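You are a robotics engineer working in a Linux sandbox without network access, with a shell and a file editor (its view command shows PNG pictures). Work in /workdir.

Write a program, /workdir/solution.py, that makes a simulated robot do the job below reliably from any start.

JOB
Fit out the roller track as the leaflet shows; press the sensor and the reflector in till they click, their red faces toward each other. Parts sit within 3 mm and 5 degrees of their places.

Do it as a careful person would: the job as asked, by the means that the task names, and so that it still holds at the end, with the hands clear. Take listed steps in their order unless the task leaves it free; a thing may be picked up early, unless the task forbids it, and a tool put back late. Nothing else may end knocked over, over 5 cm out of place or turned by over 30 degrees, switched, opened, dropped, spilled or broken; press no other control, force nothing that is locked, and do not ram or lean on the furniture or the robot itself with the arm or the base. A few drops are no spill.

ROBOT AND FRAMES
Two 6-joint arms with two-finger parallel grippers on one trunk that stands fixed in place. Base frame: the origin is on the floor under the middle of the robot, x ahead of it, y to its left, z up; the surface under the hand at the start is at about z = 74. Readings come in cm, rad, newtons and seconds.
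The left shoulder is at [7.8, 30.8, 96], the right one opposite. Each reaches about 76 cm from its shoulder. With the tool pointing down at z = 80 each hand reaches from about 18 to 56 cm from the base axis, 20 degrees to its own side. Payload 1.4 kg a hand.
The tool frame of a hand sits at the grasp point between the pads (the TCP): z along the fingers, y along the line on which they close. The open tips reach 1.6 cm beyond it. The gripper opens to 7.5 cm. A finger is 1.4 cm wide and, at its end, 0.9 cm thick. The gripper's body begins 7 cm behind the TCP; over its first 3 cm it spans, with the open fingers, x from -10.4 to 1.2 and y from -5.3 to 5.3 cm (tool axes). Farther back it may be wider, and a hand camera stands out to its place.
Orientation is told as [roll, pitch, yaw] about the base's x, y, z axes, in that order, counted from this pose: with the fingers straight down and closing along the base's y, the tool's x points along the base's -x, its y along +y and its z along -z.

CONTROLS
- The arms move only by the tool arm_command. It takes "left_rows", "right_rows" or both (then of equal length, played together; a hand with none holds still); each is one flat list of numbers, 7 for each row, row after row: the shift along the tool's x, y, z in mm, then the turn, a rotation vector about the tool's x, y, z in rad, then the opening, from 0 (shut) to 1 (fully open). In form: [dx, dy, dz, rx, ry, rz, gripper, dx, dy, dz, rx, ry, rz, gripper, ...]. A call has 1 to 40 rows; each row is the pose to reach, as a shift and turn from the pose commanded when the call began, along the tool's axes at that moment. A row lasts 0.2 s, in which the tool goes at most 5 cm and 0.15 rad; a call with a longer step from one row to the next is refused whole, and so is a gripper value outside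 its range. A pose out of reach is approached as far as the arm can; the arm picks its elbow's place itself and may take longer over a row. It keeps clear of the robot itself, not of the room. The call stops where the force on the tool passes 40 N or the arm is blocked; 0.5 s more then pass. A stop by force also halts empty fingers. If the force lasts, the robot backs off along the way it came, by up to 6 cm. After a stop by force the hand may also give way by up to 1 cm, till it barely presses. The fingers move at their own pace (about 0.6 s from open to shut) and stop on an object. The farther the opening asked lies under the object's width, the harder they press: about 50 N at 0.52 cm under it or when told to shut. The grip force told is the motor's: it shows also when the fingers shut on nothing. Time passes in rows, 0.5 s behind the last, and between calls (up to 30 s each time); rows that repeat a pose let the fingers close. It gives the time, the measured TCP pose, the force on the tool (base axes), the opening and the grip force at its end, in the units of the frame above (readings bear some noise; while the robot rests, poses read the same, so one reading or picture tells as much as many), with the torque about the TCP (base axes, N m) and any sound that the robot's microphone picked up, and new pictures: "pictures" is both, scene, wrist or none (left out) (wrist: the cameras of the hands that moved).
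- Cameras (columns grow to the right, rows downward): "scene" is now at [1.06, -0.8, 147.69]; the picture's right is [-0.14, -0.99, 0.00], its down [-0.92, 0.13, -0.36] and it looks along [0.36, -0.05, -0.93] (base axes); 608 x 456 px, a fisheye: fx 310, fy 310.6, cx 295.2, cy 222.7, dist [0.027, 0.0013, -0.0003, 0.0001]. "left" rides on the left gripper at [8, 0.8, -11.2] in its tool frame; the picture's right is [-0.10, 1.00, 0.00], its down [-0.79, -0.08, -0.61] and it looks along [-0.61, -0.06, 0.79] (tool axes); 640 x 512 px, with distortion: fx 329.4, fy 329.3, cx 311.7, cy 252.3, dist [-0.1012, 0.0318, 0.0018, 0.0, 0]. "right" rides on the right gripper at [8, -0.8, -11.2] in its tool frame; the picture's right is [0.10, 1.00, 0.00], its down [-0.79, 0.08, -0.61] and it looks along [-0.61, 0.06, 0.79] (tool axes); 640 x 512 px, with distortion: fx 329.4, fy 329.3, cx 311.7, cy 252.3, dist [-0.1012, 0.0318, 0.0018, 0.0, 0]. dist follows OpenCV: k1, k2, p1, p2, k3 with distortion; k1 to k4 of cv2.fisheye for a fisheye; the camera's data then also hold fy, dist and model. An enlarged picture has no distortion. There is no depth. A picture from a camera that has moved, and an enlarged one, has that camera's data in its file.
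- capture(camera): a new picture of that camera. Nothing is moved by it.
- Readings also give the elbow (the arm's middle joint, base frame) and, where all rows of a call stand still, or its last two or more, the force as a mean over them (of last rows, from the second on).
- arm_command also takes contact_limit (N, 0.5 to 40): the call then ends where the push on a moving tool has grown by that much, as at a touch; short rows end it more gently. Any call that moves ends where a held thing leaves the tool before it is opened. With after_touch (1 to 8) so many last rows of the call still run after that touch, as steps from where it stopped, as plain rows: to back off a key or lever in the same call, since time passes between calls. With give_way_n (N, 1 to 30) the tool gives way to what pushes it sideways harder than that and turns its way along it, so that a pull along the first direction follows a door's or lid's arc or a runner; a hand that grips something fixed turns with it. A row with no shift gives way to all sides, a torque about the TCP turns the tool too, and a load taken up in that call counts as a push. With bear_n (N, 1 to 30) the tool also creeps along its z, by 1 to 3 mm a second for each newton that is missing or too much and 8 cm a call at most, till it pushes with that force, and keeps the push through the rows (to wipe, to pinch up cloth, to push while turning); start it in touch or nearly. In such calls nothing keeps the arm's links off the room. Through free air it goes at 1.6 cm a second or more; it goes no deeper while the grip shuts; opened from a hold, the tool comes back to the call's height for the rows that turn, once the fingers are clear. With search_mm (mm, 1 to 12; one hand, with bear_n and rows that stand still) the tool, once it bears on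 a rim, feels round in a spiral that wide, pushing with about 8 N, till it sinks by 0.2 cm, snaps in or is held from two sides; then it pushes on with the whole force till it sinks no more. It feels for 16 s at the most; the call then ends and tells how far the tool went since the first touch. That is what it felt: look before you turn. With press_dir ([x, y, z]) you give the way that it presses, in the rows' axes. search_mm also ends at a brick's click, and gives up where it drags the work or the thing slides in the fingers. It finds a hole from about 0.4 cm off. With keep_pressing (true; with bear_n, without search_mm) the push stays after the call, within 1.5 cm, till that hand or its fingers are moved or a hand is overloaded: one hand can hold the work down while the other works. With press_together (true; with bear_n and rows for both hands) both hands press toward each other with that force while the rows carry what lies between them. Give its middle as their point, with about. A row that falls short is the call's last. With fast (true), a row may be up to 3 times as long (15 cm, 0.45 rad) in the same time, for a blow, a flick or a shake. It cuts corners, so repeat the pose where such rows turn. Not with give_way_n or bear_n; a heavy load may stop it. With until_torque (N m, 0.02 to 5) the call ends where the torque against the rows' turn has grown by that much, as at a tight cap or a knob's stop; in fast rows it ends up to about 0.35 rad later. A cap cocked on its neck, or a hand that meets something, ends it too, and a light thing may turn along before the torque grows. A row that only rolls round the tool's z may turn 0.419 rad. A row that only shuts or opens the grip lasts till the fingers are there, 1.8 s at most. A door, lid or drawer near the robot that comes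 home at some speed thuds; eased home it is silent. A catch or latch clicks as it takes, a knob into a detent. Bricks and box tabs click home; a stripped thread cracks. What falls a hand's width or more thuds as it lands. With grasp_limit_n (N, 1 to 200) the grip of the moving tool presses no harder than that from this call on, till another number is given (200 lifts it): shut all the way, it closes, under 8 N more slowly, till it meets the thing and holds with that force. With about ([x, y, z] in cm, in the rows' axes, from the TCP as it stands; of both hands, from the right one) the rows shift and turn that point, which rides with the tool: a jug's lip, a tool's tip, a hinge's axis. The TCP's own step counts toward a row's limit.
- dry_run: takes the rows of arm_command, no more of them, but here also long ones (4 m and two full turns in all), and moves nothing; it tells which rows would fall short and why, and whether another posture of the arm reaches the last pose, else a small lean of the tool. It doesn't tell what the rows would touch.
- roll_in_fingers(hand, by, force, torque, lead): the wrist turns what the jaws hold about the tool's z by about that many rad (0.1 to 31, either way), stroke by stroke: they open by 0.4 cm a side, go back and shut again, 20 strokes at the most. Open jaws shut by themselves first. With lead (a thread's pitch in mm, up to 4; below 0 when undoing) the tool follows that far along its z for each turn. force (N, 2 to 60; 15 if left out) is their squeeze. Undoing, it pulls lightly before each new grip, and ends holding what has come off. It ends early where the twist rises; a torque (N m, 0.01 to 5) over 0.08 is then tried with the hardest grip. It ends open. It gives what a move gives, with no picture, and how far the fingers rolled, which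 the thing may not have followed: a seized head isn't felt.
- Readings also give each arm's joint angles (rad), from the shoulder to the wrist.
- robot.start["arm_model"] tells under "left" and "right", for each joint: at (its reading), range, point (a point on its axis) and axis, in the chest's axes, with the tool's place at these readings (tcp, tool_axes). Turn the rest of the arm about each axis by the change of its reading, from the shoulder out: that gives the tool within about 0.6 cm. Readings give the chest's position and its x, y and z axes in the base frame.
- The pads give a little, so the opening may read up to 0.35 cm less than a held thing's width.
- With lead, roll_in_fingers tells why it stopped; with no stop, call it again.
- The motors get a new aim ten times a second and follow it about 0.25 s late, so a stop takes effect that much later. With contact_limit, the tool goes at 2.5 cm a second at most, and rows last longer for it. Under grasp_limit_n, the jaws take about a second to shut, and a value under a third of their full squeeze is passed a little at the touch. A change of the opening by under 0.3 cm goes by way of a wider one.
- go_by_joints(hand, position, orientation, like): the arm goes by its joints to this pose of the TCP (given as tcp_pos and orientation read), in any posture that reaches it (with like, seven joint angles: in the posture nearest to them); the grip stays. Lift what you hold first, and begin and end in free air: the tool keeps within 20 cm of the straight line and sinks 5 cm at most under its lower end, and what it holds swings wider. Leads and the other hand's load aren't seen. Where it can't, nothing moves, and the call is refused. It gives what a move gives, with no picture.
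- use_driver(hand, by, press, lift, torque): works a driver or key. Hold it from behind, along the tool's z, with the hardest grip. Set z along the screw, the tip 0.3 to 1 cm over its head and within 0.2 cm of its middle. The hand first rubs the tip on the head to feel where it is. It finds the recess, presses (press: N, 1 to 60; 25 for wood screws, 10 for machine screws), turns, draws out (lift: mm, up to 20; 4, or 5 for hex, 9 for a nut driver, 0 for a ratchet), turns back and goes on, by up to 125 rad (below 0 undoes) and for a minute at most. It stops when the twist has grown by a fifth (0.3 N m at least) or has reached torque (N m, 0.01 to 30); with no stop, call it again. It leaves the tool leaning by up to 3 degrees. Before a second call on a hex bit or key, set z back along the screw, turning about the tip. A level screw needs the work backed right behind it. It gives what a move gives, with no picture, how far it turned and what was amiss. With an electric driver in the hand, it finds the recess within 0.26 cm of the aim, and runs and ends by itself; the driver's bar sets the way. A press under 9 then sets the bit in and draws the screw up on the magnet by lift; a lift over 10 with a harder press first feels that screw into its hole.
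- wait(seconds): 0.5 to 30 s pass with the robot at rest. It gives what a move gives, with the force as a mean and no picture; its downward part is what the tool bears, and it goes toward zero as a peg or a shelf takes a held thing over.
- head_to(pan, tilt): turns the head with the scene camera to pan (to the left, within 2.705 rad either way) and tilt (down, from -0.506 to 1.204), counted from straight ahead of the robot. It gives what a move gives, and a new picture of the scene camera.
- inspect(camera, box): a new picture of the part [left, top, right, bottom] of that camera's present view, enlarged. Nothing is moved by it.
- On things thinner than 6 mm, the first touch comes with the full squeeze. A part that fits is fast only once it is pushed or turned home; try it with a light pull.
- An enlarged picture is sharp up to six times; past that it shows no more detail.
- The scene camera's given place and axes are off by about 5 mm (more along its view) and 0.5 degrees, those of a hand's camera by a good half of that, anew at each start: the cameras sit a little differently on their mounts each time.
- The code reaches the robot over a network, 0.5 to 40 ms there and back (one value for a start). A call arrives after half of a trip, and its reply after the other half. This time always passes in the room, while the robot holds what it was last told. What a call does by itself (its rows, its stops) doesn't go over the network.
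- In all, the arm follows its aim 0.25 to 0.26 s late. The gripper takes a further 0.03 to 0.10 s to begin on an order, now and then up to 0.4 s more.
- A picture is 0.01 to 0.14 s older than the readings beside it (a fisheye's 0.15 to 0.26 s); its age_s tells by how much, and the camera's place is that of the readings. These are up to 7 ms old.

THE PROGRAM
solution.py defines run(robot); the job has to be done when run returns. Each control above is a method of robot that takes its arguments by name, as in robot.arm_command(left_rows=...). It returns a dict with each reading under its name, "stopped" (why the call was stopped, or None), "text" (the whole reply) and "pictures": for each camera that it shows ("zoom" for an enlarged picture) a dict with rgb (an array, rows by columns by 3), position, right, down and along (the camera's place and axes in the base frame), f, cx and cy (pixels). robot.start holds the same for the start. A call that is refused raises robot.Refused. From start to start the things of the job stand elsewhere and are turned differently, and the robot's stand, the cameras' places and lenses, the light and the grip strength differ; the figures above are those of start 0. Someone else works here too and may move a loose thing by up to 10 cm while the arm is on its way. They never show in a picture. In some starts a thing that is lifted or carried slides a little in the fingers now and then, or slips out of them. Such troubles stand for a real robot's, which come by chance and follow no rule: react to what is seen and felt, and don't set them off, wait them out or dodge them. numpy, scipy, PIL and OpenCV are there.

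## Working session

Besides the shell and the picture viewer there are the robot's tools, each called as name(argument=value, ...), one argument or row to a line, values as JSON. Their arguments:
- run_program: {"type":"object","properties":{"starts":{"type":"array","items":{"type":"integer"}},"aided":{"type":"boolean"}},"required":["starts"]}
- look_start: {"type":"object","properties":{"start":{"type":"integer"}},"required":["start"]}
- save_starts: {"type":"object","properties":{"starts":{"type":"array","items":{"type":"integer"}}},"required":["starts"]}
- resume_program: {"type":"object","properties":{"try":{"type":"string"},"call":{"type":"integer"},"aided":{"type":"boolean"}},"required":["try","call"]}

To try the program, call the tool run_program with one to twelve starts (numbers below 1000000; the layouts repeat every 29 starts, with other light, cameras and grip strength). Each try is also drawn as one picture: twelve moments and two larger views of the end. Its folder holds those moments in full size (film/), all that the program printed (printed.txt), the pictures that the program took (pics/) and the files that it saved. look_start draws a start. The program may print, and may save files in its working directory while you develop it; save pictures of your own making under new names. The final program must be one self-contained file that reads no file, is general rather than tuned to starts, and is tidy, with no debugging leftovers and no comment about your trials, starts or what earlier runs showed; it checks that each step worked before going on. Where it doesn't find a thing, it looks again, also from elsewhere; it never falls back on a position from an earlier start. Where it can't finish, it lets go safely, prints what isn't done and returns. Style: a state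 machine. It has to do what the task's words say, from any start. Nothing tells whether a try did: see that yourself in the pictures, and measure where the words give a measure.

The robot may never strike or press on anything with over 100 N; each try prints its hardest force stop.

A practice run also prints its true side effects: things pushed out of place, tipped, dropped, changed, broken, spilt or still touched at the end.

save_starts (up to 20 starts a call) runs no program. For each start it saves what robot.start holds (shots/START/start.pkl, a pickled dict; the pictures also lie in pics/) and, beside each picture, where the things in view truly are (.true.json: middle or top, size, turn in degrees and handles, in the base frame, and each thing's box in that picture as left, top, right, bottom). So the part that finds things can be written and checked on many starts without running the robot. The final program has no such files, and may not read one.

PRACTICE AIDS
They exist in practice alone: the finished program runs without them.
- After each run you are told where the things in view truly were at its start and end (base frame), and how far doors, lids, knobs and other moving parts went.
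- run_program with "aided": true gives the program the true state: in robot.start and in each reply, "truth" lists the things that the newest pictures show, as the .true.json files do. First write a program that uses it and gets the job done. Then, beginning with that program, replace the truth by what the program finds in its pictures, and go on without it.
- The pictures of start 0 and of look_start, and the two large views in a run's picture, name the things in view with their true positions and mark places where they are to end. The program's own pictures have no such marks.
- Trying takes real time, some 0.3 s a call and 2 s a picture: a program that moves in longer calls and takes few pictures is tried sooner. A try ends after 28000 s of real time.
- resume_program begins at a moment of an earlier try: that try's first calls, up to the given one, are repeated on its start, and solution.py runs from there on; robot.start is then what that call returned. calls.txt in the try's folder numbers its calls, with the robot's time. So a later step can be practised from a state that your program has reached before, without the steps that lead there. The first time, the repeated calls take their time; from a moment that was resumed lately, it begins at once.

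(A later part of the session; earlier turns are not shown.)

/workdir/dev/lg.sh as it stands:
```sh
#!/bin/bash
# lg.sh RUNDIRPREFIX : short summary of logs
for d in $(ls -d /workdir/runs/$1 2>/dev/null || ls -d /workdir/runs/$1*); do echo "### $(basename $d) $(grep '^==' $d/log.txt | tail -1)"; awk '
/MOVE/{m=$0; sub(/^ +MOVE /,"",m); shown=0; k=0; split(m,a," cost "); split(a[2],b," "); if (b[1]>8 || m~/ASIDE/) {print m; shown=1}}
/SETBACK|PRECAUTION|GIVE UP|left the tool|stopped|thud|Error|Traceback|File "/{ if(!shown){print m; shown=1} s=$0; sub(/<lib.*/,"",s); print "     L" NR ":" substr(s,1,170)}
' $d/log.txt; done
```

run_program(
  starts=[348,349,350,351,358,359,360,363,366,367,369,373],
)

```text
start 348: the program ran to its end; ended at 1170 s after 592 calls; force stops 0; side effects: none; picture: runs/053_start348/film.png
truly, at the start (base frame, cm): steel roller middle [35.5, 14.8, 75.7], turned -90.0 degrees; steel roller middle [35.5, 35.0, 75.1], turned -111.0 degrees; brake roller middle [47.5, 32.6, 75.6], turned 32.0 degrees; steel roller middle [41.7, -4.2, 75.9], turned 169.0 degrees; steel roller middle [57.3, 14.8, 75.4], turned -73.0 degrees; brake roller middle [26.7, 8.6, 75.1], turned 3.0 degrees; steel roller middle [48.6, 16.1, 75.7], turned -11.0 degrees; side guide middle [43.8, -38.7, 74.9], turned 0.0 degrees; side guide middle [40.9, -43.8, 74.9], turned 0.0 degrees; end stop middle [49.7, -49.8, 77.6], turned -90.0 degrees; light sensor middle [37.9, -34.4, 76.1], turned -129.0 degrees; reflector middle [49.0, -32.8, 76.4], turned 150.0 degrees; pallet box middle [35.5, 45.6, 75.8], turned -90.0 degrees; pallet box middle [35.5, 50.8, 75.8], turned -90.0 degrees; pallet box middle [35.5, 56.0, 75.8], turned -90.0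 degrees; pallet box middle [35.5, 61.2, 75.8], turned -90.0 degrees
truly, at the end (base frame, cm): steel roller middle [39.8, -22.0, 78.5], turned -90.0 degrees; steel roller middle [39.6, 1.9, 78.5], turned -90.0 degrees; brake roller middle [39.8, -6.0, 78.5], turned 90.0 degrees; steel roller middle [39.8, -14.0, 78.5], turned 90.0 degrees; steel roller middle [39.7, -10.0, 78.5], turned -90.0 degrees; brake roller middle [39.7, -18.0, 78.5], turned -90.0 degrees; steel roller middle [39.8, -2.1, 78.5], turned 90.0 degrees; side guide middle [44.9, -10.0, 80.4], turned 90.0 degrees; side guide middle [34.5, -10.0, 80.4], turned 90.0 degrees; end stop middle [39.8, -25.5, 79.8], turned -90.0 degrees; light sensor middle [32.0, -22.0, 81.5], turned -89.0 degrees; reflector middle [47.0, -22.0, 81.8], turned -90.0 degrees; solenoid valve middle [13.5, -75.0, 76.3], turned -90.0 degrees; blanking block middle [23.5, -75.0, 75.7], turned -90.0 degrees; solenoid valve middle [13.5, -83.0, 76.3], turned -90.0 degrees; pallet box middle [35.5, 56.0, 75.8], turned -90.0 degrees
The roller track is fitted out.

start 349: the program ran to its end; ended at 1313 s after 683 calls; force stops 0; side effects: none; picture: runs/053_start349/film.png
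truly, at the start (base frame, cm): steel roller middle [45.3, 7.2, 75.9], turned -160.0 degrees; steel roller middle [60.6, 34.5, 75.5], turned -110.0 degrees; brake roller middle [40.2, 55.9, 75.1], turned 97.0 degrees; steel roller middle [47.1, 34.2, 75.7], turned -28.0 degrees; brake roller middle [32.2, 12.3, 75.1], turned -7.0 degrees; side guide middle [45.8, -16.5, 74.9], turned 0.0 degrees; side guide middle [51.4, -21.7, 74.9], turned 0.0 degrees; end stop middle [54.7, -29.8, 77.6], turned -90.0 degrees; light sensor middle [50.6, -12.1, 76.1], turned -94.0 degrees; reflector middle [43.7, -6.1, 77.2], turned 30.0 degrees; blanking block middle [28.5, -55.0, 75.7], turned -90.0 degrees; solenoid valve middle [18.5, -55.0, 76.3], turned -90.0 degrees; solenoid valve middle [38.5, -59.0, 76.3], turned -90.0 degrees; solenoid valve middle [28.5, -63.0, 76.3], turned -90.0 degrees; pallet box middle [40.5, 65.6, 75.8], turned -90.0 degrees
truly, at the end (base frame, cm): steel roller middle [44.8, 5.9, 78.5], turned -90.0 degrees; steel roller middle [44.8, 9.9, 78.5], turned -90.0 degrees; brake roller middle [44.7, 2.0, 78.5], turned 90.0 degrees; steel roller middle [44.7, 21.9, 78.5], turned -90.0 degrees; steel roller middle [44.9, 17.9, 78.5], turned 90.0 degrees; brake roller middle [44.8, 14.1, 78.5], turned 90.0 degrees; steel roller middle [44.7, -2.0, 78.5], turned 90.0 degrees; side guide middle [49.9, 10.0, 80.4], turned 90.0 degrees; side guide middle [39.5, 10.0, 80.4], turned 90.0 degrees; end stop middle [44.6, -5.6, 79.8], turned -90.0 degrees; light sensor middle [37.0, -2.0, 81.5], turned -90.0 degrees; reflector middle [52.0, -2.0, 81.8], turned -90.0 degrees; solenoid valve middle [18.5, -55.0, 76.3], turned -90.0 degrees; solenoid valve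 middle [18.5, -63.0, 76.3], turned -90.0 degrees; blanking block middle [28.5, -55.0, 75.7], turned -90.0 degrees; solenoid valve middle [28.5, -63.0, 76.3], turned -90.0 degrees
Setback: the brake roller is not where it was seen.
Setback: the side guide does not sit right.
The roller track is fitted out.

start 350: the program ran to its end; ended at 1337 s after 672 calls; force stops 0; side effects: none; picture: runs/053_start350/film.png
truly, at the start (base frame, cm): steel roller middle [50.9, 3.3, 75.9], turned 153.0 degrees; steel roller middle [55.7, 40.3, 75.1], turned 63.0 degrees; brake roller middle [66.7, 23.3, 75.1], turned 1.0 degrees; steel roller middle [45.4, 15.3, 75.1], turned -101.0 degrees; steel roller middle [42.4, 39.9, 75.1], turned -97.0 degrees; brake roller middle [53.3, 24.9, 75.7], turned -101.0 degrees; steel roller middle [57.9, -2.2, 75.9], turned -13.0 degrees; side guide middle [53.5, -31.1, 74.9], turned -1.0 degrees; side guide middle [55.4, -34.8, 74.9], turned -1.0 degrees; end stop middle [59.7, -44.8, 77.6], turned -90.0 degrees; light sensor middle [44.2, -53.1, 76.1], turned 59.0 degrees; reflector middle [49.5, -40.5, 76.4], turned 150.0 degrees; pallet box middle [45.5, 50.6, 75.8], turned -90.0 degrees; solenoid valve middle [23.5, -70.0, 76.3], turned -90.0 degrees; pallet box middle [45.5, 55.8, 75.8], turned -90.0 degrees; blanking block middle [33.5, -70.0, 75.7], turned -90.0 degrees
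truly, at the end (base frame, cm): steel roller middle [49.8, -5.0, 78.5], turned 90.0 degrees; steel roller middle [49.8, 7.0, 78.5], turned 90.0 degrees; brake roller middle [49.7, -1.0, 78.5], turned 90.0 degrees; steel roller middle [49.9, -17.0, 78.5], turned -90.0 degrees; steel roller middle [49.8, 3.0, 78.5], turned -90.0 degrees; brake roller middle [49.7, -13.0, 78.5], turned -90.0 degrees; steel roller middle [49.7, -9.0, 78.5], turned 90.0 degrees; side guide middle [44.5, -5.0, 80.4], turned 90.0 degrees; side guide middle [55.0, -4.9, 80.4], turned 90.0 degrees; end stop middle [49.6, -20.6, 79.8], turned -90.0 degrees; light sensor middle [42.0, -17.0, 81.5], turned -90.0 degrees; reflector middle [57.0, -17.0, 81.8], turned -90.0 degrees; solenoid valve middle [23.5, -70.0, 76.3], turned -90.0 degrees; solenoid valve middle [23.5, -78.0, 76.3], turned -90.0 degrees; blanking block middle [33.5, -70.0, 75.7], turned -90.0 degrees; solenoid valve middle [33.5, -78.0, 76.3], turned -90.0 degrees
Setback: the steel roller is hard to see in the hand.
The roller track is fitted out.

start 351: the program ran to its end; ended at 1042 s after 568 calls; force stops 0; side effects: none; picture: runs/053_start351/film.png
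truly, at the start (base frame, cm): steel roller middle [34.9, 2.8, 75.9], turned 15.0 degrees; steel roller middle [31.1, 43.1, 75.6], turned -176.0 degrees; brake roller middle [28.9, 19.3, 75.1], turned -72.0 degrees; steel roller middle [30.5, 34.4, 75.7], turned -90.0 degrees; steel roller middle [42.1, 41.6, 75.7], turned -172.0 degrees; brake roller middle [48.5, 15.9, 75.1], turned 174.0 degrees; steel roller middle [58.7, 37.2, 75.1], turned 172.0 degrees; side guide middle [41.6, -26.5, 74.9], turned 0.0 degrees; side guide middle [45.9, -32.1, 74.9], turned -172.0 degrees; end stop middle [44.7, -39.8, 77.6], turned -90.0 degrees; light sensor middle [52.5, -45.5, 76.1], turned -74.0 degrees; reflector middle [28.3, -45.2, 76.4], turned -80.0 degrees; leaflet middle [59.2, -1.8, 87.3], turned -91.0 degrees
truly, at the end (base frame, cm): steel roller middle [34.7, -12.0, 78.5], turned 90.0 degrees; steel roller middle [34.7, -0.1, 78.5], turned 90.0 degrees; brake roller middle [34.6, 4.0, 78.5], turned -90.0 degrees; steel roller middle [34.7, 8.0, 78.5], turned -90.0 degrees; steel roller middle [34.6, 12.0, 78.5], turned -90.0 degrees; brake roller middle [34.7, -8.0, 78.5], turned -90.0 degrees; steel roller middle [34.6, -4.0, 78.5], turned -90.0 degrees; side guide middle [39.9, 0.1, 80.4], turned 90.0 degrees; side guide middle [29.5, 0.1, 80.4], turned -90.0 degrees; end stop middle [34.7, -15.6, 79.8], turned -90.0 degrees; light sensor middle [27.0, -12.0, 81.5], turned -90.0 degrees; reflector middle [42.0, -12.0, 81.8], turned -90.0 degrees; solenoid valve middle [8.5, -65.0, 76.3], turned -90.0 degrees; blanking block middle [18.5, -65.0, 75.7], turned -90.0 degrees; solenoid valve middle [8.5, -73.0, 76.3], turned -90.0 degrees; solenoid valve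 middle [18.5, -73.0, 76.3], turned -90.0 degrees
The roller track is fitted out.

start 358: the program ran to its end; ended at 1163 s after 586 calls; force stops 0; side effects: none; picture: runs/053_start358/film.png
truly, at the start (base frame, cm): steel roller middle [49.0, 24.7, 75.7], turned -80.0 degrees; steel roller middle [45.9, 19.8, 75.1], turned -106.0 degrees; brake roller middle [55.2, 3.0, 75.1], turned -6.0 degrees; steel roller middle [67.2, 30.1, 75.1], turned -174.0 degrees; steel roller middle [63.1, 42.8, 75.1], turned 25.0 degrees; brake roller middle [31.9, 35.7, 75.1], turned -8.0 degrees; steel roller middle [49.6, 44.4, 75.1], turned 102.0 degrees; side guide middle [47.4, -25.6, 74.9], turned -1.0 degrees; side guide middle [56.3, -32.5, 74.9], turned -2.0 degrees; end stop middle [54.7, -39.8, 77.6], turned -90.0 degrees; light sensor middle [32.8, -34.2, 76.1], turned 85.0 degrees; reflector middle [47.4, -21.9, 76.4], turned -162.0 degrees; pallet box middle [40.5, 55.6, 75.8], turned -90.0 degrees; pallet box middle [40.5, 60.8, 75.8], turned -90.0 degrees
truly, at the end (base frame, cm): steel roller middle [44.7, -4.0, 78.5], turned -90.0 degrees; steel roller middle [44.8, 0.0, 78.5], turned -90.0 degrees; brake roller middle [44.6, -8.0, 78.5], turned 90.0 degrees; steel roller middle [44.8, -12.0, 78.5], turned -90.0 degrees; steel roller middle [44.6, 7.9, 78.5], turned -90.0 degrees; brake roller middle [44.7, 4.0, 78.5], turned -90.0 degrees; steel roller middle [44.8, 12.0, 78.5], turned 90.0 degrees; side guide middle [39.5, 0.0, 80.4], turned 90.0 degrees; side guide middle [49.9, 0.0, 80.4], turned 90.0 degrees; end stop middle [44.8, -15.6, 79.8], turned -90.0 degrees; light sensor middle [37.0, -12.0, 81.5], turned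 -90.0 degrees; reflector middle [52.0, -12.0, 81.8], turned -90.0 degrees; solenoid valve middle [18.5, -65.0, 76.3], turned -90.0 degrees; solenoid valve middle [18.5, -73.0, 76.3], turned -90.0 degrees; blanking block middle [28.5, -65.0, 75.7], turned -90.0 degrees; solenoid valve middle [28.5, -73.0, 76.3], turned -90.0 degrees
The roller track is fitted out.

start 359: the program ran to its end; ended at 1216 s after 630 calls; force stops 0; side effects: none; picture: runs/053_start359/film.png
truly, at the start (base frame, cm): steel roller middle [42.7, 1.4, 75.9], turned 162.0 degrees; steel roller middle [52.6, 20.8, 75.8], turned 7.0 degrees; brake roller middle [42.7, 20.1, 75.1], turned -79.0 degrees; steel roller middle [40.5, 34.4, 75.7], turned -90.0 degrees; steel roller middle [66.5, 23.6, 75.1], turned 118.0 degrees; brake roller middle [40.5, 29.6, 75.7], turned -90.0 degrees; steel roller middle [31.7, 46.5, 75.1], turned -42.0 degrees; side guide middle [48.7, -27.2, 74.9], turned 0.0 degrees; side guide middle [57.5, -34.4, 74.9], turned 0.0 degrees; end stop middle [54.7, -39.8, 77.6], turned -90.0 degrees; light sensor middle [55.3, -21.7, 76.1], turned 115.0 degrees; reflector middle [55.0, -46.0, 76.4], turned -110.0 degrees; blanking block middle [28.5, -65.0, 75.7], turned -90.0 degrees; solenoid valve middle [38.5, -69.0, 76.3], turned -90.0 degrees; solenoid valve middle [28.5, -73.0, 76.3], turned -90.0 degrees
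truly, at the end (base frame, cm): steel roller middle [44.8, 8.0, 78.5], turned 90.0 degrees; steel roller middle [44.8, -4.0, 78.5], turned 90.0 degrees; brake roller middle [44.7, -7.9, 78.5], turned -90.0 degrees; steel roller middle [44.7, 12.0, 78.5], turned -90.0 degrees; steel roller middle [44.9, -12.0, 78.5], turned 90.0 degrees; brake roller middle [44.6, 4.0, 78.5], turned -90.0 degrees; steel roller middle [44.7, 0.0, 78.5], turned -90.0 degrees; side guide middle [39.5, 0.1, 80.4], turned 90.0 degrees; side guide middle [49.9, 0.1, 80.4], turned 90.0 degrees; end stop middle [44.7, -15.5, 79.8], turned -90.0 degrees; light sensor middle [37.0, -12.0, 81.5], turned -90.0 degrees; reflector middle [52.0, -12.0, 81.8], turned -90.0 degrees; solenoid valve middle [18.5, -65.0, 76.3], turned -90.0 degrees; solenoid valve middle [18.5, -73.0, 76.3], turned -90.0 degrees; blanking block middle [28.5, -65.0, 75.7], turned -90.0 degrees; solenoid valve middle [28.5, -73.0, 76.3], turned -90.0 degrees
Setback: the steel roller slipped out of the fingers.
Setback: the steel roller is not where it was seen.
The roller track is fitted out.

start 360: the program ran to its end; ended at 1085 s after 602 calls; force stops 0; side effects: none; picture: runs/053_start360/film.png
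truly, at the start (base frame, cm): steel roller middle [50.4, 5.9, 75.1], turned -180.0 degrees; steel roller middle [35.5, 29.2, 75.7], turned -90.0 degrees; brake roller middle [26.5, 7.3, 75.1], turned -177.0 degrees; steel roller middle [42.0, 35.5, 75.1], turned 65.0 degrees; steel roller middle [37.4, 10.0, 75.4], turned 62.0 degrees; brake roller middle [62.0, 15.6, 75.1], turned -130.0 degrees; steel roller middle [47.9, 24.4, 75.7], turned -90.0 degrees; side guide middle [44.7, -36.9, 74.9], turned -4.0 degrees; side guide middle [49.4, -42.8, 74.9], turned 2.0 degrees; end stop middle [49.7, -49.8, 77.6], turned -90.0 degrees; light sensor middle [61.1, -50.1, 76.1], turned 53.0 degrees; reflector middle [32.1, -42.4, 76.4], turned -68.0 degrees; pallet box middle [35.5, 45.6, 75.8], turned -90.0 degrees; leaflet middle [63.6, -12.5, 87.3], turned -90.0 degrees; pallet box middle [35.5, 50.8, 75.8], turned -90.0 degrees
truly, at the end (base frame, cm): steel roller middle [39.7, -14.0, 78.5], turned -90.0 degrees; steel roller middle [39.8, -2.0, 78.5], turned -90.0 degrees; brake roller middle [39.8, -18.0, 78.5], turned 90.0 degrees; steel roller middle [39.7, -10.1, 78.5], turned 90.0 degrees; steel roller middle [39.8, -22.0, 78.5], turned -90.0 degrees; brake roller middle [39.6, -6.0, 78.5], turned -90.0 degrees; steel roller middle [39.7, 2.0, 78.5], turned -90.0 degrees; side guide middle [44.9, -10.0, 80.4], turned 90.0 degrees; side guide middle [34.5, -10.0, 80.4], turned 90.0 degrees; end stop middle [39.6, -25.6, 79.8], turned -90.0 degrees; light sensor middle [32.0, -22.0, 81.5], turned -89.0 degrees; reflector middle [47.0, -22.0, 81.8], turned -90.0 degrees; solenoid valve middle [13.5, -75.0, 76.3], turned -90.0 degrees; blanking block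 middle [23.5, -75.0, 75.7], turned -90.0 degrees; solenoid valve middle [13.5, -83.0, 76.3], turned -90.0 degrees; pallet box middle [35.5, 56.0, 75.8], turned -90.0 degrees
Setback: the sensor is not where it was seen.
The roller track is fitted out.

start 363: the program ran to its end; ended at 1390 s after 689 calls; force stops 0; side effects: none; picture: runs/053_start363/film.png
truly, at the start (base frame, cm): steel roller middle [38.0, 5.5, 75.1], turned 28.0 degrees; steel roller middle [43.8, 27.9, 75.7], turned -3.0 degrees; brake roller middle [70.2, 31.3, 75.1], turned 15.0 degrees; steel roller middle [45.5, 39.4, 75.7], turned -90.0 degrees; steel roller middle [74.1, 42.7, 75.1], turned 82.0 degrees; brake roller middle [50.5, 50.3, 75.1], turned 98.0 degrees; steel roller middle [51.6, 26.5, 75.6], turned 2.0 degrees; side guide middle [51.0, -22.3, 74.9], turned 1.0 degrees; side guide middle [56.8, -27.0, 74.9], turned -6.0 degrees; end stop middle [59.7, -34.8, 77.6], turned -90.0 degrees; light sensor middle [39.8, -41.2, 76.1], turned 165.0 degrees; reflector middle [70.3, -40.6, 76.4], turned 76.0 degrees; pallet box middle [45.5, 60.6, 75.8], turned -90.0 degrees; pallet box middle [45.5, 65.8, 75.8], turned -90.0 degrees; pallet box middle [45.5, 71.0, 75.8], turned -90.0 degrees; pallet box middle [45.5, 76.2, 75.8], turned -90.0 degrees
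truly, at the end (base frame, cm): steel roller middle [49.8, -7.0, 78.5], turned -90.0 degrees; steel roller middle [49.8, 5.0, 78.5], turned -90.0 degrees; brake roller middle [49.7, 9.0, 78.5], turned 90.0 degrees; steel roller middle [49.6, 17.0, 78.5], turned -90.0 degrees; steel roller middle [49.8, 13.0, 78.5], turned 90.0 degrees; brake roller middle [49.7, -3.0, 78.5], turned 90.0 degrees; steel roller middle [49.8, 1.0, 78.5], turned 90.0 degrees; side guide middle [54.9, 5.0, 80.4], turned 90.0 degrees; side guide middle [44.5, 5.1, 80.4], turned 90.0 degrees; end stop middle [49.7, -10.6, 79.8], turned -90.0 degrees; light sensor middle [42.0, -7.0, 81.5], turned -90.0 degrees; reflector middle [57.0, -7.0, 81.8], turned -89.0 degrees; solenoid valve middle [23.5, -60.0, 76.3], turned -90.0 degrees; solenoid valve middle [23.5, -68.0, 76.3], turned -90.0 degrees; blanking block middle [33.5, -60.0, 75.7], turned -90.0 degrees; solenoid valve middle [33.5, -68.0, 76.3], turned -90.0 degrees
Setback: the reflector is not where it was seen.
Setback: the reflector is hard to see in the hand.
The roller track is fitted out.

start 366: the program ran to its end; ended at 1256 s after 657 calls; force stops 0; side effects: none; picture: runs/053_start366/film.png
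truly, at the start (base frame, cm): steel roller middle [37.9, 12.1, 75.9], turned 21.0 degrees; steel roller middle [64.8, 48.2, 75.1], turned 87.0 degrees; brake roller middle [29.2, 46.5, 75.7], turned 168.0 degrees; steel roller middle [34.8, 43.0, 75.7], turned -174.0 degrees; steel roller middle [25.6, 17.9, 75.1], turned -148.0 degrees; brake roller middle [35.5, 34.6, 75.7], turned -90.0 degrees; steel roller middle [59.1, 32.9, 75.1], turned 146.0 degrees; side guide middle [44.5, -22.1, 74.9], turned 3.0 degrees; side guide middle [58.4, -27.4, 74.9], turned 5.0 degrees; end stop middle [49.7, -34.8, 77.6], turned -90.0 degrees; light sensor middle [39.5, -43.1, 75.0], turned -30.0 degrees; reflector middle [31.3, -14.0, 77.2], turned -14.0 degrees; leaflet middle [60.7, 2.8, 87.3], turned -87.0 degrees; pallet box middle [35.5, 60.6, 75.8], turned -90.0 degrees
truly, at the end (base frame, cm): steel roller middle [39.8, -7.1, 78.5], turned -90.0 degrees; steel roller middle [39.9, 16.9, 78.5], turned 90.0 degrees; brake roller middle [39.6, 9.0, 78.5], turned 90.0 degrees; steel roller middle [39.8, 0.9, 78.5], turned 90.0 degrees; steel roller middle [39.8, 5.0, 78.5], turned 90.0 degrees; brake roller middle [39.7, -3.0, 78.5], turned -90.0 degrees; steel roller middle [39.7, 13.0, 78.5], turned 90.0 degrees; side guide middle [44.9, 5.0, 80.4], turned 90.0 degrees; side guide middle [34.5, 5.0, 80.4], turned 90.0 degrees; end stop middle [39.7, -10.5, 79.8], turned -90.0 degrees; light sensor middle [32.0, -7.0, 81.5], turned -90.0 degrees; reflector middle [47.0, -7.0, 81.8], turned -90.0 degrees; solenoid valve middle [13.5, -60.0, 76.3], turned -90.0 degrees; solenoid valve middle [13.5, -68.0, 76.3], turned -90.0 degrees; blanking block middle [23.5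, -60.0, 75.7], turned -90.0 degrees; solenoid valve middle [23.5, -68.0, 76.3], turned -90.0 degrees
The roller track is fitted out.

start 367: the program ran to its end; ended at 1222 s after 623 calls; force stops 0; side effects: none; picture: runs/053_start367/film.png
truly, at the start (base frame, cm): steel roller middle [54.0, 19.4, 75.1], turned 107.0 degrees; steel roller middle [45.5, 39.2, 75.7], turned -90.0 degrees; brake roller middle [76.3, 29.0, 75.1], turned 98.0 degrees; steel roller middle [67.6, 42.9, 75.1], turned 32.0 degrees; steel roller middle [47.6, 44.9, 75.1], turned -104.0 degrees; brake roller middle [43.6, 21.0, 75.6], turned -2.0 degrees; steel roller middle [37.0, 34.9, 75.1], turned -172.0 degrees; side guide middle [36.7, -35.5, 74.9], turned -92.0 degrees; side guide middle [56.9, -32.8, 74.9], turned 3.0 degrees; end stop middle [59.7, -39.8, 77.6], turned -90.0 degrees; light sensor middle [47.2, -23.8, 76.1], turned -57.0 degrees; reflector middle [38.4, -16.7, 76.4], turned 110.0 degrees; pallet box middle [45.5, 55.6, 75.8], turned -90.0 degrees
truly, at the end (base frame, cm): steel roller middle [49.6, 8.0, 78.5], turned 90.0 degrees; steel roller middle [49.7, 11.9, 78.5], turned -90.0 degrees; brake roller middle [49.7, 3.9, 78.5], turned 90.0 degrees; steel roller middle [49.7, -4.0, 78.5], turned 90.0 degrees; steel roller middle [49.7, -12.0, 78.5], turned -90.0 degrees; brake roller middle [49.6, -8.0, 78.5], turned 90.0 degrees; steel roller middle [49.7, -0.1, 78.5], turned -90.0 degrees; side guide middle [54.9, 0.0, 80.4], turned 90.0 degrees; side guide middle [44.5, 0.0, 80.4], turned 90.0 degrees; end stop middle [49.6, -15.5, 79.8], turned -90.0 degrees; light sensor middle [42.0, -12.0, 81.5], turned -89.0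 degrees; reflector middle [57.0, -12.0, 81.8], turned -90.0 degrees; solenoid valve middle [23.5, -65.0, 76.3], turned -90.0 degrees; solenoid valve middle [23.5, -73.0, 76.3], turned -90.0 degrees; blanking block middle [33.5, -65.0, 75.7], turned -90.0 degrees; solenoid valve middle [33.5, -73.0, 76.3], turned -90.0 degrees
The roller track is fitted out.

start 369: the program ran to its end; ended at 939 s after 466 calls; force stops 0; side effects: none; picture: runs/053_start369/film.png
truly, at the start (base frame, cm): steel roller middle [63.4, 26.9, 75.1], turned 86.0 degrees; steel roller middle [41.3, 43.0, 75.6], turned 171.0 degrees; brake roller middle [53.3, 22.6, 75.7], turned -17.0 degrees; steel roller middle [51.5, 46.2, 75.1], turned 86.0 degrees; steel roller middle [52.9, 39.2, 75.7], turned -90.0 degrees; brake roller middle [33.0, 16.7, 75.1], turned -2.0 degrees; steel roller middle [52.9, 34.4, 75.7], turned -90.0 degrees; side guide middle [57.4, -28.7, 74.9], turned 2.0 degrees; side guide middle [47.4, -34.2, 74.9], turned -3.0 degrees; end stop middle [54.7, -39.8, 77.6], turned -90.0 degrees; light sensor middle [43.0, -46.6, 76.1], turned 18.0 degrees; reflector middle [71.4, -36.9, 76.4], turned 111.0 degrees; blanking block middle [28.5, -65.0, 75.7], turned -90.0 degrees; solenoid valve middle [18.5, -65.0, 76.3], turned -90.0 degrees; solenoid valve middle [38.5, -69.0, 76.3], turned -90.0 degrees; solenoid valve middle [28.5, -73.0, 76.3], turned -90.0 degrees
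truly, at the end (base frame, cm): steel roller middle [44.8, 8.0, 78.5], turned 90.0 degrees; steel roller middle [44.7, 12.0, 78.5], turned 90.0 degrees; brake roller middle [44.7, 4.0, 78.5], turned -90.0 degrees; steel roller middle [44.7, -4.0, 78.5], turned 90.0 degrees; steel roller middle [44.8, -12.0, 78.5], turned -90.0 degrees; brake roller middle [44.8, -8.0, 78.5], turned -90.0 degrees; steel roller middle [44.7, 0.0, 78.5], turned -90.0 degrees; side guide middle [49.9, 0.1, 80.4], turned 90.0 degrees; side guide middle [47.2, -25.8, 74.8], turned 33.0 degrees; end stop middle [54.7, -39.8, 77.6], turned -90.0 degrees; light sensor middle [43.0, -46.6, 76.1], turned 18.0 degrees; reflector middle [71.4, -36.9, 76.4], turned 111.0 degrees; solenoid valve middle [18.5, -65.0, 76.3], turned -90.0 degrees; solenoid valve middle [18.5, -73.0, 76.3], turned -90.0 degrees; blanking block middle [28.5, -65.0, 75.7], turned -90.0 degrees; solenoid valve middle [28.5, -73.0, 76.3], turned -90.0 degrees
Setback: the steel roller is not where it was seen.
Setback: the side guide slipped out of the fingers.
Setback: no side guide can be gripped.
Setback: no side guide can be gripped.
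Giving up: no side guide can be gripped.
Not fitted: 1 x side guide, 1 x end stop, 1 x sensor, 1 x reflector.

start 373: the program ran to its end; ended at 1004 s after 567 calls; force stops 0; side effects: none; picture: runs/053_start373/film.png
truly, at the start (base frame, cm): steel roller middle [23.4, 28.9, 75.4], turned 164.0 degrees; steel roller middle [45.0, 42.4, 75.8], turned -108.0 degrees; brake roller middle [32.5, 26.1, 75.9], turned 175.0 degrees; steel roller middle [29.3, 54.2, 75.1], turned -100.0 degrees; steel roller middle [40.6, 53.9, 75.4], turned 55.0 degrees; brake roller middle [30.5, 39.6, 75.7], turned -90.0 degrees; steel roller middle [44.0, 29.3, 75.4], turned 18.0 degrees; side guide middle [38.4, -17.7, 74.9], turned -179.0 degrees; side guide middle [34.7, -23.9, 74.9], turned -179.0 degrees; end stop middle [44.7, -29.8, 77.6], turned -90.0 degrees; light sensor middle [33.0, -1.6, 76.9], turned -112.0 degrees; reflector middle [58.4, -19.2, 76.4], turned 164.0 degrees; leaflet middle [59.6, 9.4, 87.3], turned -90.0 degrees; pallet box middle [30.5, 65.6, 75.8], turned -90.0 degrees
truly, at the end (base frame, cm): steel roller middle [34.8, 18.0, 78.5], turned 90.0 degrees; steel roller middle [34.6, 22.0, 78.5], turned -89.0 degrees; brake roller middle [34.7, 2.0, 78.5], turned 90.0 degrees; steel roller middle [34.7, 10.0, 78.5], turned -90.0 degrees; steel roller middle [34.7, 5.9, 78.5], turned 90.0 degrees; brake roller middle [34.7, 13.9, 78.5], turned -90.0 degrees; steel roller middle [34.8, -2.0, 78.5], turned 90.0 degrees; side guide middle [39.9, 10.0, 80.4], turned -90.0 degrees; side guide middle [29.5, 10.0, 80.4], turned -90.0 degrees; end stop middle [34.6, -5.6, 79.8], turned -90.0 degrees; light sensor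 middle [27.0, -2.0, 81.5], turned -90.0 degrees; reflector middle [42.0, -2.0, 81.8], turned -90.0 degrees; solenoid valve middle [8.5, -55.0, 76.3], turned -90.0 degrees; solenoid valve middle [8.5, -63.0, 76.3], turned -90.0 degrees; blanking block middle [18.5, -55.0, 75.7], turned -90.0 degrees; solenoid valve middle [18.5, -63.0, 76.3], turned -90.0 degrees
The roller track is fitted out.
```

```bash
cd /workdir && dev/lg.sh '053_start369' | tail -80
```

```text
### 053_start369 == finish call 466 t 939 real 1604
steel roller left from [6.8 47.6 1.0] to [0.0 9.3 4.5] cost 4.8 tilt 14/15 spin 0 pad [0.0 0.0] depth 1.10 gap 0.80/0.50
     L371:  # PRECAUTION ('seek', 
     L376:  # SETBACK the steel roller is not where it was seen
steel roller left from [11.2 48.9 1.1] to [0.0 -10.7 4.5] cost 17.7 tilt 37/37 spin 6 pad [1.6 0.0] depth 1.75 gap 0.25/0.50
     L453:  # PRECAUTION ('new grip', 
steel roller right from [0.0 -2.7 4.5] to [0.0 -10.7 4.5] cost 20.7 tilt 7/7 spin 0 pad [0.0 0.0] depth 0.95 gap 0.50/0.50
steel roller left from [11.3 49.1 1.1] to [0.0 -2.7 4.5] cost 12.8 tilt 26/22 spin 13 pad [0.8 0.0] depth 1.75 gap 0.80/0.50
side guide right from [2.7 -32.9 1.0] to [-5.2 1.3 6.4] cost 1.7 tilt 0/0 spin 0 pad [0.0 -3.2] depth 1.20 gap 0.80/1.30
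     L685:  c438 r n21  at[0.17 -16.89 13.69] lag[-5.37 15.05 3.11] w0.00 F[2 1 -0] stopped in row 13 (right hand): the held thing left the tool; the commanded pose is now the meas
     L687:  # SETBACK the side guide slipped out of the fingers
     L694:  # SETBACK no side guide can be gripped
     L700:  # SETBACK no side guide can be gripped
     L706:  # GIVE UP Traceback (most recent call last):
     L707:  File "/workdir/dev/lib.py", line 2215, in work
     L709:  File "/workdir/dev/lib.py", line 1959, in choose
     L712:  File "/workdir/dev/lib.py", line 1716, in setback
```

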